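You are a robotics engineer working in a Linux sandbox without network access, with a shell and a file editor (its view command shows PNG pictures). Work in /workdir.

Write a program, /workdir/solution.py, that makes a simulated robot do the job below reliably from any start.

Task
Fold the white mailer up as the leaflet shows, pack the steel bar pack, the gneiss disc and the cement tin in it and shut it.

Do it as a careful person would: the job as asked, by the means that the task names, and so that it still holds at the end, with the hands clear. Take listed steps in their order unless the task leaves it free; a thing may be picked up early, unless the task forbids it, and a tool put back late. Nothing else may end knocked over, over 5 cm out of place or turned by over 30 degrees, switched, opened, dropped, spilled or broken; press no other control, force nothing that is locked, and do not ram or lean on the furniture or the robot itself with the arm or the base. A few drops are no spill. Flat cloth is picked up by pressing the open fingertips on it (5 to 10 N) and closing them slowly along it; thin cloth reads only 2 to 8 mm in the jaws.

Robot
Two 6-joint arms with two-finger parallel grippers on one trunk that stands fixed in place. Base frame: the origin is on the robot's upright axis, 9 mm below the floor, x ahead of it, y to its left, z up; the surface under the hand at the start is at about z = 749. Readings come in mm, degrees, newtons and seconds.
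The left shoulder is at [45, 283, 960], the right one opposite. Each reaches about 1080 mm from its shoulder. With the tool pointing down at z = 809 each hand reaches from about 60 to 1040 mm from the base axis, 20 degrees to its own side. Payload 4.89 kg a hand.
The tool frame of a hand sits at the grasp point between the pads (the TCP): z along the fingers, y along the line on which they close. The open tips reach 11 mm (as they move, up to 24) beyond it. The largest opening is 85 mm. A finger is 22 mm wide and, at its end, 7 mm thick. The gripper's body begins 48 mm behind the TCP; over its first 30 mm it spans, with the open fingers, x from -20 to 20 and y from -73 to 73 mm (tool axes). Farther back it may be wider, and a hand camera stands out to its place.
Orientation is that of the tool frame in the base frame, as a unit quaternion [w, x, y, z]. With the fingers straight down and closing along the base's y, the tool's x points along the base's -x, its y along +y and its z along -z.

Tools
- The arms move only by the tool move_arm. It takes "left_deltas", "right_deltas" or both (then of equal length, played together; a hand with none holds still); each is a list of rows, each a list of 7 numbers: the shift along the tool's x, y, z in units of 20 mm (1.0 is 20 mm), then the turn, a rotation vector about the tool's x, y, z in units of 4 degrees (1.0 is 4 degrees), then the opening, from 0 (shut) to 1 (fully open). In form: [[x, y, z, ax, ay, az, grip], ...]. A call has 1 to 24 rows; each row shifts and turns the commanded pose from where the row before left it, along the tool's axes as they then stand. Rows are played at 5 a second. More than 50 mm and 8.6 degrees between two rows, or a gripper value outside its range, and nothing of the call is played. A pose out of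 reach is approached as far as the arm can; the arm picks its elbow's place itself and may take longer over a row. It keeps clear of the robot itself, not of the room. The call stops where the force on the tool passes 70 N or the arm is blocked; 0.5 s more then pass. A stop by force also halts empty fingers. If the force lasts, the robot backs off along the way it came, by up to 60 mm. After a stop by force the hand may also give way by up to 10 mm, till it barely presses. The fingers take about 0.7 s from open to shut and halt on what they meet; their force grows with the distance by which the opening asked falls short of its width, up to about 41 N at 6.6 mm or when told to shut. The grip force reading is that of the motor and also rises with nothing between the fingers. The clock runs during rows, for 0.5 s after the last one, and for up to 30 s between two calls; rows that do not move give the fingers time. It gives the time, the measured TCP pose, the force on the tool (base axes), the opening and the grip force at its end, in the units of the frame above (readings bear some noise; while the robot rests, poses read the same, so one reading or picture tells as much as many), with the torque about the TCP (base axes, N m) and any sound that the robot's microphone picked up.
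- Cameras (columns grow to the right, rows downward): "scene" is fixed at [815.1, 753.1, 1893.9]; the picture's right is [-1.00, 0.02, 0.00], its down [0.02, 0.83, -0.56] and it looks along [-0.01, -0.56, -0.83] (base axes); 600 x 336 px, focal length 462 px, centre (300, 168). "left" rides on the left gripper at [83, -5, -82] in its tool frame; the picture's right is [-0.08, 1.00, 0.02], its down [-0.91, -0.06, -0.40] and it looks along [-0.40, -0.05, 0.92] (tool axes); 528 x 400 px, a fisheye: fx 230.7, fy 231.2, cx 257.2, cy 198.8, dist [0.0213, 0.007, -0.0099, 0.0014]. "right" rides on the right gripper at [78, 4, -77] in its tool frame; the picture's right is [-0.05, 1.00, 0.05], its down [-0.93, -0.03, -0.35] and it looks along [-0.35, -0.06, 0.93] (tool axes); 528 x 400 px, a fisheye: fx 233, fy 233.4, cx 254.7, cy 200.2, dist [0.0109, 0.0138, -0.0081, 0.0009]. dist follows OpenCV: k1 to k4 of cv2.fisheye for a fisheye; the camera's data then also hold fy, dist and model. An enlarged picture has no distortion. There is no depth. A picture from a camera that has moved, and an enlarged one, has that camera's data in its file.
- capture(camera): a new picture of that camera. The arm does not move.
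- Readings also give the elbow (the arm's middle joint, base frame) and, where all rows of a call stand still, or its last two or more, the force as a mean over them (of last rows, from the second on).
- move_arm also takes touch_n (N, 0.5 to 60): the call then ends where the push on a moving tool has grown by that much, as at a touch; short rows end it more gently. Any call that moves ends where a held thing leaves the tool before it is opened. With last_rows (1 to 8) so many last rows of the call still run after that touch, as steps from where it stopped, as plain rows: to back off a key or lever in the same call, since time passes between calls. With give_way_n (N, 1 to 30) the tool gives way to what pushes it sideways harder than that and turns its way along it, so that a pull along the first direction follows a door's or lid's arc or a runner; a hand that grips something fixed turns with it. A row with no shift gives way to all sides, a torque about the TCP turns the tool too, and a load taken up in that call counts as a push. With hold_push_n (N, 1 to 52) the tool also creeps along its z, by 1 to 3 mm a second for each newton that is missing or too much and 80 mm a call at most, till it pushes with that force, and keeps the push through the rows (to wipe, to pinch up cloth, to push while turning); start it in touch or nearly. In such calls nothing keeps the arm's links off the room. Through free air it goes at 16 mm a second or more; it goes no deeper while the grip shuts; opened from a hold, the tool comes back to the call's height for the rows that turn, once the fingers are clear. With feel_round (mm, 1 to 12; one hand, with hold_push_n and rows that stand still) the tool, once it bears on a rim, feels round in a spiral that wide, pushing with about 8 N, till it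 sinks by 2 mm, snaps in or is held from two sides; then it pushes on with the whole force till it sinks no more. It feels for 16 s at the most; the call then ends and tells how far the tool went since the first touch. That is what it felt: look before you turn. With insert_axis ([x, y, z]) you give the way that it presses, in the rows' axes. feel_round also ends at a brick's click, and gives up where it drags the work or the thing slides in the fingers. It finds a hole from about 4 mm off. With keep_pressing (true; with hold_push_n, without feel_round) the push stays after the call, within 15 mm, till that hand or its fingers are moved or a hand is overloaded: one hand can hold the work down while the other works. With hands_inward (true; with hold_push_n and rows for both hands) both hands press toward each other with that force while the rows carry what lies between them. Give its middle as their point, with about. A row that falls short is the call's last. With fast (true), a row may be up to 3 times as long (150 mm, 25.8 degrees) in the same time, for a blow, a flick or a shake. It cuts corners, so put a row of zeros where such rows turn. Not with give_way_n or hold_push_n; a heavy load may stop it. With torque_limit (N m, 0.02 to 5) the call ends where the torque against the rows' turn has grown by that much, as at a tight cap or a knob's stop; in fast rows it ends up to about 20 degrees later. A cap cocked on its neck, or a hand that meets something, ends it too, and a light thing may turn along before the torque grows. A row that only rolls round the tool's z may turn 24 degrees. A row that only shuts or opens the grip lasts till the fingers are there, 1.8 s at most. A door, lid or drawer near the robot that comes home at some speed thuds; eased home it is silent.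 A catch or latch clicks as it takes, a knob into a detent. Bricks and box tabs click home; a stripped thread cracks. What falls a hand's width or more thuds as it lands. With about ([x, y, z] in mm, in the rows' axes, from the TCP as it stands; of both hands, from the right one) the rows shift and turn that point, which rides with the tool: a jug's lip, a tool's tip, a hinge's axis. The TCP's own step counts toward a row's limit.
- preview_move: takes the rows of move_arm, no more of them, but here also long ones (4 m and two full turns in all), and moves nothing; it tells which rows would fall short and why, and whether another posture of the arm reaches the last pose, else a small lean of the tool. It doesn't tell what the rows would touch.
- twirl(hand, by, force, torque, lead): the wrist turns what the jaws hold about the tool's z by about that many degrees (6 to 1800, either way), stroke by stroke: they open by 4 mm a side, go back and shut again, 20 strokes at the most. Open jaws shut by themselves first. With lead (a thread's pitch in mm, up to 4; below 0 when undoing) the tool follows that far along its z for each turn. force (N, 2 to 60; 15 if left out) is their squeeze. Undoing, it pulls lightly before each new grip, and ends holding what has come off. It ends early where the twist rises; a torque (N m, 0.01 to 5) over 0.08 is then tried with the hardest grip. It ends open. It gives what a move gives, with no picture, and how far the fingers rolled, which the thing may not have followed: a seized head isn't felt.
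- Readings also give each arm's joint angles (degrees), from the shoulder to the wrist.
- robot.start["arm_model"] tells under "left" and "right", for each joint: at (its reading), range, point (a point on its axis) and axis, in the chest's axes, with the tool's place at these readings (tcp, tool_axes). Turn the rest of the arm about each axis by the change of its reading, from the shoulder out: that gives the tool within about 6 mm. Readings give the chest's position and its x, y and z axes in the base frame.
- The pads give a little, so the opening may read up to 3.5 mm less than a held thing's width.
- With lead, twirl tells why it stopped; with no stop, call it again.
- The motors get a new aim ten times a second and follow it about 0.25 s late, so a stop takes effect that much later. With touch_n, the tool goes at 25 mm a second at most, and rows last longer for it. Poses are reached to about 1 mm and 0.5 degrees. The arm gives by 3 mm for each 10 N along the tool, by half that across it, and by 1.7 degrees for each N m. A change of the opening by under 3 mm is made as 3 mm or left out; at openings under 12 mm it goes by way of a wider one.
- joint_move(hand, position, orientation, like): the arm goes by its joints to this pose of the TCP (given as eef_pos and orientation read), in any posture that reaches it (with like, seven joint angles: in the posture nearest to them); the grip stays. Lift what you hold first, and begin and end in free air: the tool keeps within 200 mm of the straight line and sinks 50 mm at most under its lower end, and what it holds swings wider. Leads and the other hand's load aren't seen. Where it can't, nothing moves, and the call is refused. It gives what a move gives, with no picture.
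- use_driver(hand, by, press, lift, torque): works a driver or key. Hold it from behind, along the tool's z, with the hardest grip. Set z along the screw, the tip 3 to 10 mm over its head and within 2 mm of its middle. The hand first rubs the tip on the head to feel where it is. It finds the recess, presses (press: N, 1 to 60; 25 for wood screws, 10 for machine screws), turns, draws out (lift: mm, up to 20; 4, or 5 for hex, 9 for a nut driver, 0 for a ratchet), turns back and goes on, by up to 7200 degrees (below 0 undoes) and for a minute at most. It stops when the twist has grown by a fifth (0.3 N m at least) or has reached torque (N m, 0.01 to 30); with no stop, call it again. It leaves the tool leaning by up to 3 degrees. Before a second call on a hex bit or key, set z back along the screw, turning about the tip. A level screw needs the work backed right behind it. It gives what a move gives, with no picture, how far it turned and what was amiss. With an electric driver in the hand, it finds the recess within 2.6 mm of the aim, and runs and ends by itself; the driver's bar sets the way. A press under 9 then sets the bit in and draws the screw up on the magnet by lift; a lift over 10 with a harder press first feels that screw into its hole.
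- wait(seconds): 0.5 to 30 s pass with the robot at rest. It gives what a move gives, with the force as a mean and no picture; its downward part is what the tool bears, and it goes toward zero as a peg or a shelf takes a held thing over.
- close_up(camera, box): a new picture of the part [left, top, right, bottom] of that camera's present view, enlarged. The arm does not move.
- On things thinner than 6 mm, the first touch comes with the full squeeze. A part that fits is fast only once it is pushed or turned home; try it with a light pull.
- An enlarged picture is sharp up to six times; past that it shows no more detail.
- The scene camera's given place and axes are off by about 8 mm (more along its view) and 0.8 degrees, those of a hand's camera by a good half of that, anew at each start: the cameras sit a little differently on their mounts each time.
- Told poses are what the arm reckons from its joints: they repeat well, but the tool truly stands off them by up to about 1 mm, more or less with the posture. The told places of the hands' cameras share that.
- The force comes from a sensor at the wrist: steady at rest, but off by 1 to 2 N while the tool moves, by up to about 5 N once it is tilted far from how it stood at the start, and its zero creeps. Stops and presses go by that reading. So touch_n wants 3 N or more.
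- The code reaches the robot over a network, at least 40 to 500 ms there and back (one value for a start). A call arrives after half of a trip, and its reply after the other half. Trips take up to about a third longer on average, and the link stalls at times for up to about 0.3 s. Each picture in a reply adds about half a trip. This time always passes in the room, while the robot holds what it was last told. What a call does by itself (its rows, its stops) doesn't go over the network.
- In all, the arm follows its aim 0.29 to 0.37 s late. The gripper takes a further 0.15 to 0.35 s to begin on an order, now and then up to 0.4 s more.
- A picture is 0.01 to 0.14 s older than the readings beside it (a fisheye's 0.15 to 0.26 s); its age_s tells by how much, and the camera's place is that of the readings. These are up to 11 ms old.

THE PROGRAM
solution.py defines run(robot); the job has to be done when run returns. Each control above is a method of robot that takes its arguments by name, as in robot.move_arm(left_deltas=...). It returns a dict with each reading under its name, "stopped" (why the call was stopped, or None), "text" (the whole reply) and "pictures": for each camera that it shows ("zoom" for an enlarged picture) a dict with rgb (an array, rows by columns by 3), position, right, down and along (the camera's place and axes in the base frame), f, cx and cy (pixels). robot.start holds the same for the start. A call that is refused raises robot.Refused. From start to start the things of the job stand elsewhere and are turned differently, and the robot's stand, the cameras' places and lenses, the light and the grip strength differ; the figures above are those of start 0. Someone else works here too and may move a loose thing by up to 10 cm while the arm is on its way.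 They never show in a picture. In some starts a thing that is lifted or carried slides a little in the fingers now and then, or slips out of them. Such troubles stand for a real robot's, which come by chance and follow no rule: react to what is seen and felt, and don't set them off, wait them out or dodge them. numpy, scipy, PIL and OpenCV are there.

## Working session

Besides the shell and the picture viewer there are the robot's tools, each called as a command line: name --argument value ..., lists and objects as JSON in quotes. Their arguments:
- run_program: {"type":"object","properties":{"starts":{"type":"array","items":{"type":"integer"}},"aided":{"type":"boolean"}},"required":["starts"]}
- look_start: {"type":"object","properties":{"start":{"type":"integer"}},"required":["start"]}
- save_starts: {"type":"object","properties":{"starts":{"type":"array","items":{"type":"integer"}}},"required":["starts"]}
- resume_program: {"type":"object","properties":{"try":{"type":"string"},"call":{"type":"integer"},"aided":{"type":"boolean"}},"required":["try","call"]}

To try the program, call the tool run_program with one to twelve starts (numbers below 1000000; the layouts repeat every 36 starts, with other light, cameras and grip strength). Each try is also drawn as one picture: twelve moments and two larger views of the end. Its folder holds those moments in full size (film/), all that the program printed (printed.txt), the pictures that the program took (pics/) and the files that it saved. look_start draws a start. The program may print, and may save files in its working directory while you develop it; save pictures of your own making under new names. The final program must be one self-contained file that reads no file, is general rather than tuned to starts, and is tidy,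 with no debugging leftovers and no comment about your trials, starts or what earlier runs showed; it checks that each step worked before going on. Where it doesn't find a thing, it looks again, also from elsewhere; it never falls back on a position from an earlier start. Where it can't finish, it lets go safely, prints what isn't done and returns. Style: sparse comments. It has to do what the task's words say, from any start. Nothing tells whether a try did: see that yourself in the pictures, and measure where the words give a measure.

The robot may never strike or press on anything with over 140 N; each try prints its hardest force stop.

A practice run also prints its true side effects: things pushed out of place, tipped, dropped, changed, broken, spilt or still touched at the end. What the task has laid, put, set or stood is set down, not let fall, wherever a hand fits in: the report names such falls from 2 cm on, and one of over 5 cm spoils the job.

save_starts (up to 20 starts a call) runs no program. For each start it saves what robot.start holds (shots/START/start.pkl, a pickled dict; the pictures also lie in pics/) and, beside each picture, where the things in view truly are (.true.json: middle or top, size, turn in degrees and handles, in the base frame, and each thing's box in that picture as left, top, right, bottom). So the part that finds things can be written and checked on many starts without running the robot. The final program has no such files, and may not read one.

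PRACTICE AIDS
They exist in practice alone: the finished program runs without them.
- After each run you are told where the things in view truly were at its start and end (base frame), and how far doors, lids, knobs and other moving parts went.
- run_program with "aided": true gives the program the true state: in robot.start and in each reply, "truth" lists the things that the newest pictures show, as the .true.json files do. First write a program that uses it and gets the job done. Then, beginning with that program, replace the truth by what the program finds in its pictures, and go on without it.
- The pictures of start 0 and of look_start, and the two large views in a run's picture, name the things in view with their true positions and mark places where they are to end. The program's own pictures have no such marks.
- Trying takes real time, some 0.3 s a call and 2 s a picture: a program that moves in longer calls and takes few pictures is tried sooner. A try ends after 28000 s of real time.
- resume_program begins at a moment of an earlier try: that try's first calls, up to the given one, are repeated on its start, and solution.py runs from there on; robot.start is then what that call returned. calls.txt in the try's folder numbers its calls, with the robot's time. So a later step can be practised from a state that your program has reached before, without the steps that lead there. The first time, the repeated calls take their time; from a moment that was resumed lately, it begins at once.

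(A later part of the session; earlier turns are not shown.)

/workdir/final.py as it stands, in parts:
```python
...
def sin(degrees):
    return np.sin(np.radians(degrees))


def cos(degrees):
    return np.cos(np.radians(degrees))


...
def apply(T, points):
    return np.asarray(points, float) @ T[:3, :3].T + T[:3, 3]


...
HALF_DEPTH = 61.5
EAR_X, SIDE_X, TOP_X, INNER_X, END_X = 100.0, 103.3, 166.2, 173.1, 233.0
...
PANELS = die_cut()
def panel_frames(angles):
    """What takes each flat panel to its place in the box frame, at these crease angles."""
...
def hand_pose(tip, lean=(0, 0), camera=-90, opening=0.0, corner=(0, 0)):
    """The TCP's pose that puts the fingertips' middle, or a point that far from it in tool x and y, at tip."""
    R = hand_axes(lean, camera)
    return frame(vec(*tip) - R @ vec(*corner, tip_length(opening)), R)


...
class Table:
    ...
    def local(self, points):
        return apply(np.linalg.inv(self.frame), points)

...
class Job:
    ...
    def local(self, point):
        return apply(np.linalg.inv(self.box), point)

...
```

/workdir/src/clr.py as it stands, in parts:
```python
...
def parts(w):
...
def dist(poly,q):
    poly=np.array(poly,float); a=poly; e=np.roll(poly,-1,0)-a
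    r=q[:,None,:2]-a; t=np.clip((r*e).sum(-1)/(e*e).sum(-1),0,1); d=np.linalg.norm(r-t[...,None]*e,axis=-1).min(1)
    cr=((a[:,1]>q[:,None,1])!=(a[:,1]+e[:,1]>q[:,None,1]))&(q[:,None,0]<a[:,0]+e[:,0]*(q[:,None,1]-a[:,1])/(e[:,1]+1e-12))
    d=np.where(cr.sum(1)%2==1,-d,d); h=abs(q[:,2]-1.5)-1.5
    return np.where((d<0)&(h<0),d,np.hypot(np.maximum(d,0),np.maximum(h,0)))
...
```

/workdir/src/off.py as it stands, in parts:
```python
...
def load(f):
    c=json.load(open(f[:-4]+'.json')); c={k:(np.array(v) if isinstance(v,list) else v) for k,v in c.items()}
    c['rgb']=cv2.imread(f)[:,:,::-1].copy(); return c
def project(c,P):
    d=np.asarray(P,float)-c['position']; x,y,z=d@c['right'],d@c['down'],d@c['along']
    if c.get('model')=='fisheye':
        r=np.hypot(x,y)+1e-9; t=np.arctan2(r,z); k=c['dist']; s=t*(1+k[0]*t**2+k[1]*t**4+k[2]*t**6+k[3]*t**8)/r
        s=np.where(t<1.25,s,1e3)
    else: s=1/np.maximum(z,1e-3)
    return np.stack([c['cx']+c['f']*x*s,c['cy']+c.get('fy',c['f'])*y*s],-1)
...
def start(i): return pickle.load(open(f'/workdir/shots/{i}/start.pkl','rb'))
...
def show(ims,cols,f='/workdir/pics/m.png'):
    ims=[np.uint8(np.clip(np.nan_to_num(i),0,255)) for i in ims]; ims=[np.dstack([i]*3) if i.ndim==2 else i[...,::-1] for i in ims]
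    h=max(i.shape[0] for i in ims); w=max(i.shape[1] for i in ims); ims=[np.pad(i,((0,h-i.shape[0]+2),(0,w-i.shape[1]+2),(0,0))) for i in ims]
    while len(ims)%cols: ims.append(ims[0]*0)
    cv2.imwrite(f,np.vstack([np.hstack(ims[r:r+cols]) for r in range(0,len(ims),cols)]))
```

```bash
cd /workdir && for r in 014 016 017 018; do echo == $r; cut -c1-190 runs/${r}_start0/log.txt | grep -v '>>' | head -24; done
```

```text
== 014
  5  45.1 tipped     l[   0 -102   -1] e1 w85 F[ 0 -1  4] r[124 269  25] e1 w0 F[0 1 0] box [  0 -12  -1  28] fw=-4
  6  47.1 under      l[   0 -102   -2] e1 w85 F[ 0 -1  4] r[ 67 257  35] e1 w0 F[0 2 0] box [  0 -12  -1  28] fw=-4
  7  50.0 resting    l[  0 -28  19] e4 w85 F[ 1  2 10] r[ 67 257  35] e1 w0 F[ 0  2 -2] box [ 0 -5  0 10] bw=14 fw=7 l=8 rlw=7
  9  51.8 pressed    l[  0 -29  12] e0 w86 F[-1 -1 35] r[ 68 257  36] e1 w0 F[0 2 0] box [-1 -5  0  0] bw=14 l=8
 11  55.0 upright    l[  0 -29  12] e0 w86 F[-1 -1 35] r[ 68  70 187] e1 w0 F[1 3 0] box [-1 -5  0  0] bw=82 l=10 tf=1
 12  57.9 pushed     l[  0 -29  12] e0 w86 F[-1 -1 35] r[ 0 25 40] e1 w0 F[1 3 2] box [-1 -5  0  0] bw=134 l=1
 14  64.5 held       l[  0 -29  12] e0 w86 F[-1 -1 35] r[-1 25 40] e2 w0 F[0 3 0] box [-1 -5  0  0] bw=134 l=1
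 16  70.9 back done  l[  0 -29  12] e0 w86 F[-1 -1 36] r[219 -70 170] e1 w0 F[0 1 0] box [-1 -5  0  0] bw=75
 21  82.2 pushed     l[-34 -33  28] e5 w0 F[  0 -13   5] r[27 14  3] e0 w0 F[ 5 -2 34] box [-1  1  0  0] bw=74 fw=140 lfe=-10 rfe=-10
 23  88.9 held       l[-34 -33  27] e4 w0 F[ -1 -10   4] r[27 14  3] e0 w0 F[ 5 -2 34] box [-1  1  0  0] bw=74 fw=142 lfe=-15 rfe=-15
 24  92.7 front done l[-221  -70  170] e1 w0 F[0 0 1] r[27 14  3] e0 w0 F[ 5 -2 34] box [-1  1  0  0] bw=74 fw=83
 26  97.6 ear        l[-70 -30  21] e1 w0 F[-1  1  1] r[27 13  3] e0 w0 F[ 5 -2 34] box [0 0 0 0] bw=74 fw=81 lfe=146
 28 103.0 ear done   l[-190    0  110] e0 w0 F[0 0 0] r[27 13  3] e0 w0 F[ 5 -2 35] box [0 0 0 0] bw=74 fw=80 lfe=83
 30 108.0 ear        l[-70  32  21] e1 w0 F[-1  0  1] r[27 13  3] e1 w0 F[ 4 -2 34] box [0 0 0 0] bw=72 fw=80 lbe=146 lfe=83
 32 113.5 ear done   l[-191    0  110] e1 w0 F[0 0 0] r[27 13  3] e1 w0 F[ 4 -2 34] box [0 0 0 0] bw=71 fw=80 lbe=83
 38 127.6 ear        l[-30   1   3] e0 w0 F[ 2 -9 30] r[ 70 -31  22] e2 w0 F[1 1 0] box [0 0 0 0] bw=71 fw=78 lbe=83 lfe=83 rfe=148
 40 133.0 ear done   l[-30   1   3] e0 w0 F[  1 -10  30] r[190   0 110] e1 w0 F[0 0 0] box [0 0 0 0] bw=71 fw=78 lbe=83 lfe=83 rfe=84
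 42 139.0 ear        l[-30   1   3] e0 w0 F[ 1 -5 29] r[70 32 20] e1 w0 F[ 1 -1  0] box [0 0 0 0] bw=71 fw=78 lbe=83 lfe=83 rbe=145 rfe=84
 44 144.4 ear done   l[-30   1   3] e0 w0 F[ 2 -7 31] r[190   0 109] e1 w0 F[-1  1  0] box [0 0 0 0] bw=71 fw=78 lbe=83 lfe=83 rbe=84 rfe=84
 45 144.4 ears       l[-30   1   3] e0 w0 F[ 2 -7 31] r[190   0 109] e1 w0 F[-1  1  0] box [0 0 0 0] bw=71 fw=78 lbe=83 lfe=83 rbe=84 rfe=84
 49 151.6 preload    l[-30   1   3] e0 w0 F[ 2 -5 29] r[247   0   1] e1 w0 F[0 0 0] box [0 0 0 0] bw=71 fw=78 lbe=83 lfe=83 rfe=84
 50 154.6 lifted     l[-30   1   3] e0 w0 F[ 2 -5 29] r[208  -1  91] e1 w0 F[ 1  1 -1] box [1 1 0 0] bw=71 fw=78 lbe=83 lfe=83 rbe=84 rfe=84
 51 155.9 released   l[-30   1   3] e0 w0 F[ 1 -5 29] r[260   0  91] e1 w0 F[-1  0  0] box [1 1 0 0] bw=71 fw=78 lbe=83 lfe=83 rbe=84 rfe=84
 53 158.9 raised     l[-30   1   3] e1 w0 F[ 2 -5 29] r[139   0 103] e1 w0 F[0 0 0] box [1 1 0 0] bw=71 fw=78 lbe=83 lfe=83 rbe=84 rfe=84
== 016
Traceback (most recent call last):
  File "solution.py", line 443, in run
    st('start')
    ~~^^^^^^^^^
  File "solution.py", line 439, in st
    def st(t): log(t,f.local(a.tip(1)),f.box[:3,:3].T@a.force(1),[r.T['white mailer right '+n]['now'] for n in('outer wall','wall top','inner wall') if 'right '+n in r.live],a.reading['stopp
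                                                                  ~~~^^^^^^^^^^^^^^^^^^^^^^^^^
KeyError: 'white mailer right outer wall'

  3 158.2 error      l[-30   1   3] e0 w0 F[ 1 -5 29] r[239   1   0] e0 w0 F[ 8 -1  2] box [0 0 0 0] fw=79 lfe=91 rfe=92
[]
== 017
start [239.3   0.5   0.2] [ 7.8 -0.9  2.2] [0.1, 0.1, 0.1] 
h0.5 pre3 v50 lean0 [239.1  -0.3   0.4] [ 7.9 -0.1 -0.1] [0.0, 0.1, 0.1] 
    up [238.1  -0.4  12.9] [ 5.5 -1.3  0.2] [1.6, 4.1, 3.9] 
h0.5 pre3 v15 lean0 [239.2   0.    0.5] [ 8.3 -0.7  0.1] [0.4, 0.7, 0.8] 
    up [237.9  -0.2  13.1] [ 3.4 -1.  -0.1] [3.4, 3.4, 3.1] 
h0.5 pre3 v5 lean0 [239.4   0.1   0.5] [ 7.1  1.7 -0.1] [0.1, 0.8, 0.9] 
    up [238.5   0.   13.9] [ 3.1  1.4 -0.1] [3.9, 3.0, 2.6] 
h0.5 pre2 v15 lean0 [239.5  -0.2   1.4] [ 2.8 -0.3 -0.5] [0.1, 0.9, 1.0] 
    up [238.9   0.1  13.8] [ 1.3 -0.6 -0.7] [4.3, 2.2, 1.9] 
h0.5 pre5 v15 lean0 [239.   -0.3   0.5] [ 9.9 -1.4  1. ] [-0.0, 0.4, 0.6] 
    up [237.9  -0.1  13.5] [ 6.4  0.5 -0.5] [1.3, 5.1, 4.9] 
h-1 pre3 v15 lean0 [239.2  -0.1   0.4] [ 5.9 -1.3  2.3] [0.0, 0.7, 0.8] 
    up [238.4   0.   12.6] [ 4.  -1.3 -0.3] [3.5, 3.0, 2.7] 
h-1 pre3 v50 lean0 [239.3   0.1   0.4] [ 5.4 -1.   2.4] [0.0, 0.9, 1.0] 
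    up [238.2   0.1  13.4] [ 2.9  0.8 -0.7] [4.3, 2.6, 2.3] 
h0 pre3 v15 lean3 [239.5   0.    0.7] [ 2.  -0.5  1.8] [0.0, 0.9, 1.0] 
    up [238.4  -0.1  12.7] [ 3.1  0.9 -1.1] [4.0, 2.5, 2.2] 
h0 pre3 v15 lean-3 [239.3   0.6   0.4] [4.2 2.2 0.2] [-0.0, 0.9, 1.0] 
    up [238.8   0.7  13.5] [ 2.3  0.6 -0.8] [4.2, 2.6, 2.2] 
== 018
  5  45.7 tipped     l[   0 -104    3] e1 w85 F[ 0 -1  4] r[109 284  24] e1 w0 F[1 1 0] box [ 0 -6  0 19] fw=-4
  6  47.4 under      l[   0 -104    2] e1 w85 F[ 0 -1  4] r[ 66 263  24] e2 w0 F[1 2 0] box [-1 -7  0 19] fw=-4
  7  50.3 resting    l[  0 -29  15] e0 w85 F[ 0 -2  3] r[ 67 263  24] e2 w0 F[ 1  2 -1] box [-2 -3  1  4] bw=5 fw=2 l=4
  9  52.1 pressed    l[  0 -29  12] e0 w86 F[-1 -1 35] r[ 67 263  24] e2 w0 F[ 1  2 -1] box [-3 -3  1  0] bw=9 fw=1 l=7
 11  56.2 upright    l[  0 -29  12] e0 w86 F[-1 -2 35] r[ 68  71 190] e1 w0 F[1 3 1] box [-3 -3  1  0] bw=83 fw=1 l=10 tf=1
 12  59.2 pushed     l[  0 -29  12] e0 w86 F[-1 -1 34] r[-1 24 33] e6 w0 F[ 3  8 11] box [-3 -3  1  0] bw=141 fw=1 lbe=-11 l=-4 rbe=-11 tf=1
 14  65.8 held       l[  0 -29  12] e0 w86 F[-1 -2 34] r[-1 24 32] e5 w0 F[ 2  7 10] box [-3 -3  1  0] bw=142 fw=1 lbe=-16 l=-6 rbe=-16 tf=1
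 16  71.4 back done  l[  0 -29  12] e0 w86 F[-1 -2 35] r[220 -70 170] e0 w0 F[0 0 0] box [-3 -3  1  0] bw=81 fw=1 lbe=-4 rbe=-4
 21  83.0 pushed     l[-34 -31  26] e7 w0 F[ -1 -17  11] r[28 14  3] e1 w0 F[ 8  0 34] box [-1  1  0  0] bw=80 fw=143 lbe=-4 lfe=-16 rbe=-4 rfe=-16
 23  89.6 held       l[-34 -30  24] e6 w0 F[ -1 -12   9] r[27 13  3] e1 w0 F[ 7  1 34] box [-1  1  0  0] bw=80 fw=146 lbe=-4 lfe=-25 rbe=-4 rfe=-25
 24  92.5 front done l[-219  -70  171] e2 w0 F[0 0 0] r[27 14  3] e1 w0 F[ 9 -2 35] box [-1  1  0  0] bw=80 fw=85 lbe=-4 rbe=-4 rfe=-10
 26  98.3 ear        l[-64 -38  21] e1 w0 F[-1  0  1] r[28 13  3] e1 w0 F[ 9 -1 35] box [0 0 0 0] bw=80 fw=80 lbe=-4 lfe=160 rbe=-4 rfe=-10
 28 103.7 ear done   l[-190    0  111] e1 w0 F[0 0 0] r[28 13  3] e1 w0 F[ 9 -1 35] box [0 0 0 0] bw=80 fw=79 lbe=-4 rbe=-4 rfe=-10
 30 109.0 ear        l[-64  40  21] e1 w0 F[-1 -1  1] r[28 13  3] e1 w0 F[ 7  0 35] box [0 0 0 0] bw=73 fw=79 lbe=158 lfe=92 rbe=-4 rfe=-10
 32 114.6 ear done   l[-190    0  111] e2 w0 F[0 0 0] r[28 13  3] e1 w0 F[ 5 -1 34] box [0 0 0 0] bw=73 fw=79 lbe=90 rbe=-4 rfe=-10
 38 128.7 ear        l[-29   1   3] e0 w0 F[ 2 -6 29] r[ 64 -38  22] e2 w0 F[0 1 1] box [0 0 0 0] bw=73 fw=78 lbe=90 lfe=91 rbe=-4 rfe=160
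 40 134.1 ear done   l[-29   1   3] e0 w0 F[ 1 -7 30] r[190   0 111] e1 w0 F[-1  1  0] box [0 0 0 0] bw=73 fw=78 lbe=90 lfe=91 rfe=92
 42 139.3 ear        l[-29   2   3] e0 w0 F[ 2 -6 31] r[65 39 21] e1 w0 F[ 0 -1  0] box [0 0 0 0] bw=72 fw=78 lbe=90 lfe=91 rbe=156 rfe=92
 44 145.0 ear done   l[-29   2   3] e0 w0 F[ 1 -6 31] r[190   0 112] e2 w0 F[-1  1  0] box [0 0 0 0] bw=72 fw=78 lbe=90 lfe=91 rbe=89
 45 145.0 ears       l[-29   2   3] e0 w0 F[ 1 -6 31] r[190   0 112] e2 w0 F[-1  1  0] box [0 0 0 0] bw=72 fw=78 lbe=90 lfe=91 rbe=89
 56 158.8 preload    l[-29   2   3] e0 w0 F[ 1 -5 31] r[239   0   0] e2 w0 F[7 1 2] box [0 0 0 0] bw=72 fw=78 lbe=90 lfe=91 rfe=92
 57 160.9 started    l[-30   2   3] e1 w0 F[ 1 -6 31] r[238   0  13] e2 w0 F[6 2 0] box [0 0 0 0] bw=72 fw=78 lbe=90 lfe=91 rfe=92 riw=5 rwt=5
 58 163.5 lifted     l[-30   2   3] e1 w0 F[ 2 -6 31] r[197   0  92] e0 w0 F[ 0 -1 -1] box [-1  1  0  0] bw=72 fw=78 lbe=90 lfe=91 rbe=89
 59 164.7 released   l[-30   2   3] e1 w0 F[ 1 -6 31] r[250   0  91] e1 w0 F[-1  0  0] box [-1  1  0  0] bw=72 fw=78 lbe=90 lfe=91 rbe=89 rfe=92
```

```bash
cd /workdir && cat > /tmp/c.py <<'E'
import sys; sys.path[:0]=['/workdir/src']
from clr import *
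P0=parts(0); PP={n:p[::3] for n,p in P0.items()}
ALL=np.concatenate(list(PP.values())); UP=np.concatenate([p for n,p in PP.items() if n[:3] not in('pad','bak')])
def gap(T,pts,names,angles):
    F=panel_frames(angles); p=apply(T,pts); m=40
    for k in names:
        q=apply(np.linalg.inv(F[k]),p); q=q[abs(q[:,2])<25]
        if len(q): m=min(m,dist(PANELS[k][3],q).min())
    return m
res=[]
s=-1
for cam in (-90,-120,-150,-180):
  for lx in (20,25,30,35,45):
    for ly in (0,-10,-20):
        m=m2=40; far=-999
        for a in (-22,-10,0,10,20,30,45):
            r=48; x = EAR_X + r * cos(a) + 13 * sin(a); y = HALF_DEPTH + 2 - r * sin(a) + 13 * cos(a)
            T=hand_pose((s*x,y,22),(s*lx,ly),cam)
            far=max(far,(T[:3,3]-242*T[:3,2])[:2]@(-.5,.86))
            for w in (70,88):
                A={'back':w,'front':80,('back ear',s):a,('front ear',s):90}
                m=min(m,gap(T,ALL,[('wing',s),'lid'],A)); m2=min(m2,gap(T,UP,[('back ear',s),('front ear',s),('inner',s)],A))
        res.append((round(far),cam,lx,ly,round(m),round(m2)))
for r in sorted(res):
    if r[4]>2: print(r)
E
python3 /tmp/c.py
```

```text
(141, -150, 30, -20, 3, 9)
(152, -180, 35, -20, 10, 11)
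(152, -150, 35, -20, 12, 11)
(152, -120, 35, -20, 4, 11)
(172, -180, 45, -20, 30, 12)
(172, -150, 45, -20, 30, 13)
(172, -120, 45, -20, 15, 8)
(172, -90, 45, -20, 11, 12)
(178, -150, 30, -10, 10, 11)
(189, -180, 35, -10, 9, 12)
(189, -150, 35, -10, 15, 12)
(208, -180, 45, -10, 29, 13)
(208, -150, 45, -10, 25, 13)
(208, -120, 45, -10, 9, 13)
(208, -90, 45, -10, 11, 13)
(217, -180, 30, 0, 5, 11)
(227, -180, 35, 0, 11, 13)
(227, -150, 35, 0, 9, 13)
(244, -180, 45, 0, 30, 14)
(244, -150, 45, 0, 22, 14)
(244, -120, 45, 0, 15, 14)
(244, -90, 45, 0, 11, 14)
```

```bash
cd /workdir && python3 - <<'E'
import sys; sys.path[:0]=['/workdir/src','/workdir']
from off import *
ims=[]
for i in (29,35,20,14):
    c=load(f'shots/{i}/pics/000_scene.png') if glob.glob(f'shots/{i}/pics/000_scene.png') else load(glob.glob(f'shots/{i}/pics/*scene.png')[0])
    im=start(i)['pictures']['scene']['rgb']; im=np.uint8(255*(im/255.)**.6); k=1.5; im=cv2.resize(im,None,fx=k,fy=k,interpolation=cv2.INTER_CUBIC)
    for x in (0,100,200):
        p=project(c,np.array([(x,-500,797),(x,500,797)]))*k; cv2.line(im,tuple(p[0].astype(int)),tuple(p[1].astype(int)),(255,255,0),1)
    for y in (-420,0,420):
        p=project(c,np.array([(-100,y,797),(200,y,797)]))*k; cv2.line(im,tuple(p[0].astype(int)),tuple(p[1].astype(int)),(255,0,0),1)
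    ims.append(im)
show(ims,2)
E
```

```text
(no output)
```

View /workdir/pics/m.png

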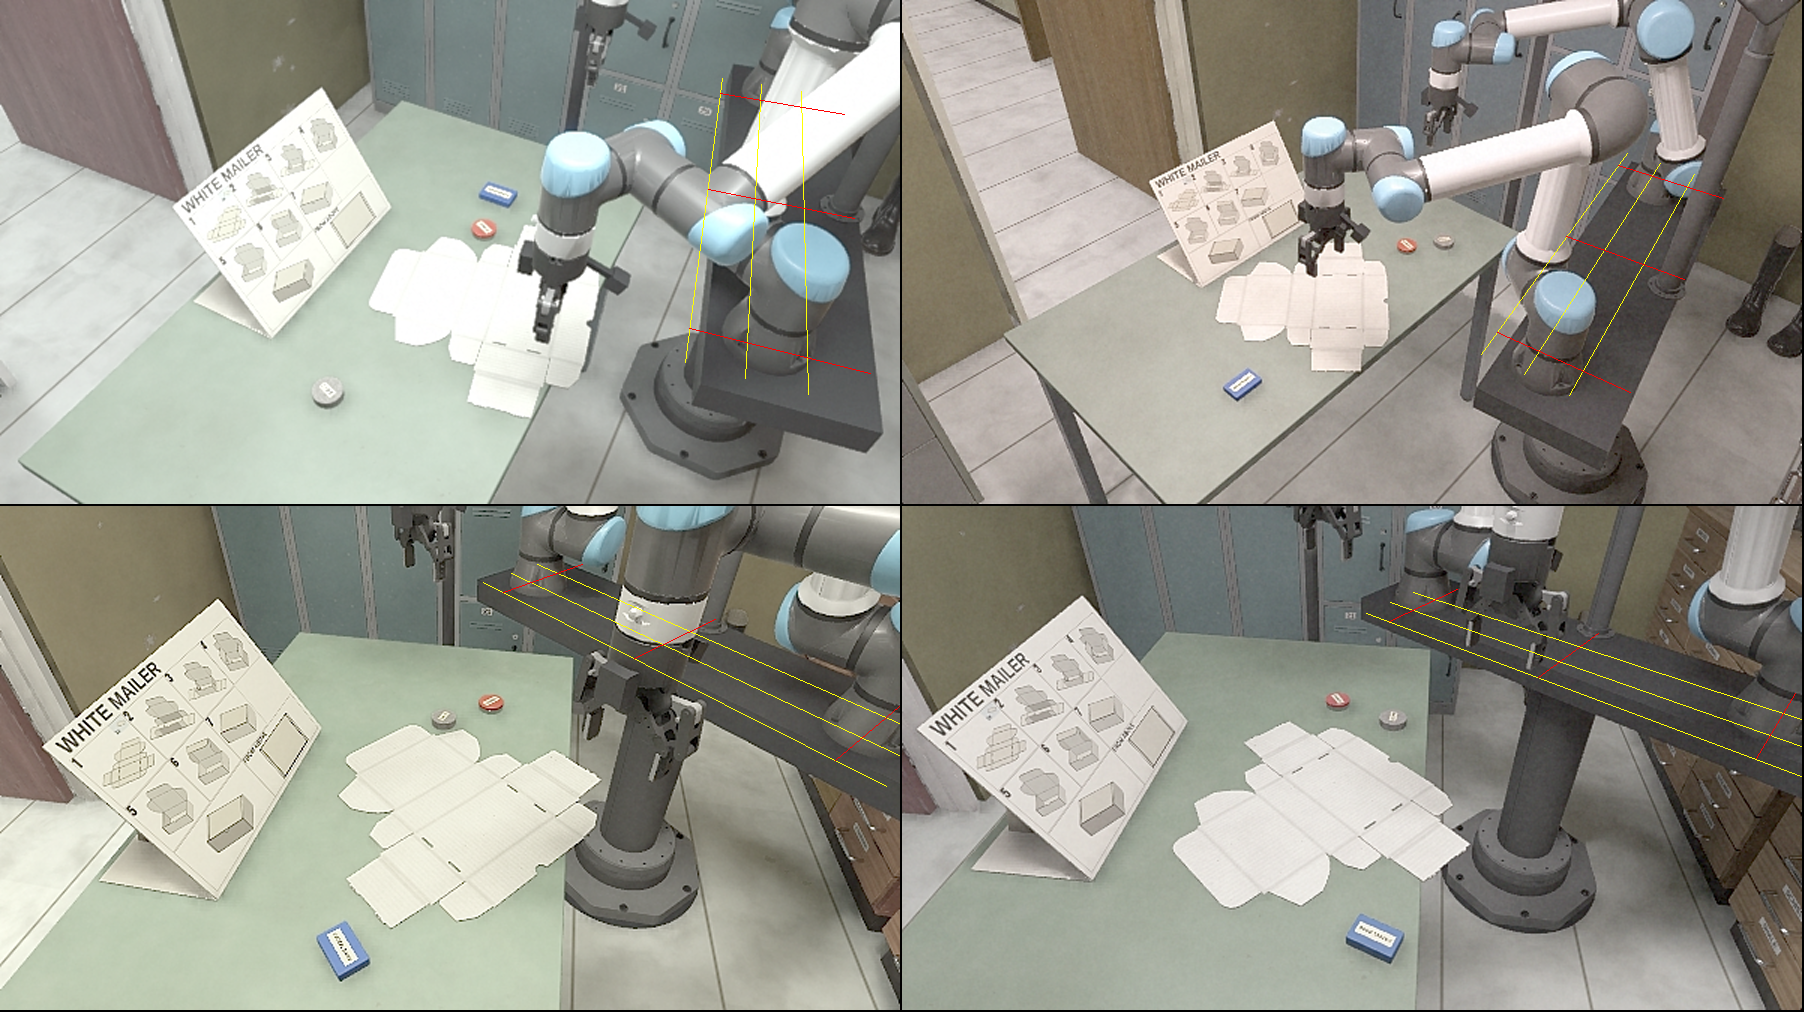

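```bash
cd /workdir && python3 - <<'E'
import sys; sys.path[:0]=['/workdir/src','/workdir']
from off import *
np.set_printoptions(precision=0,suppress=True)
TB=pickle.load(open('/workdir/pics/tables.pkl','rb'))
def cast(i,u,v,z):
    c=start(i)['pictures']['scene']; d=np.array(c['along'])+np.array(c['right'])*(u/1.5-c['cx'])/c['f']+np.array(c['down'])*(v/1.5-c['cy'])/c['f']; p=np.array(c['position']); q=p+d*(z-p[2])/d[2]; return q,TB[i][0].local(q)
print('locker foot',cast(14,1456-902,713-506,9),cast(29,700,160,9),cast(35,1365-902,135,9))
print('plate',cast(29,697,374,797),cast(29,882,432,797),cast(35,1477-902,391,797),cast(20,478,578-506,797),cast(14,1362-902,600-506,797))
ims=[np.uint8(255*(start(i)['pictures']['right']['rgb']/255.)**.6) for i in (29,35,20,2,7,27)]
show(ims,3)
E
```

```text
locker foot (array([-629., -687.,    9.]), array([ 880., -170., -730.])) (array([  129., -1254.,     9.]), array([1214.,   33., -732.])) (array([ 1675., -1263.,     9.]), array([ 942., 1522., -724.]))
plate (array([179., 518., 797.]), array([-541., -211.,   56.])) (array([-108.,  536.,  797.]), array([-511., -497.,   56.])) (array([163., 597., 797.]), array([-659., -262.,   64.])) (array([ 193., -530.,  797.]), array([235., 281.,  63.])) (array([ 142., -568.,  797.]), array([188., 192.,  58.]))
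```

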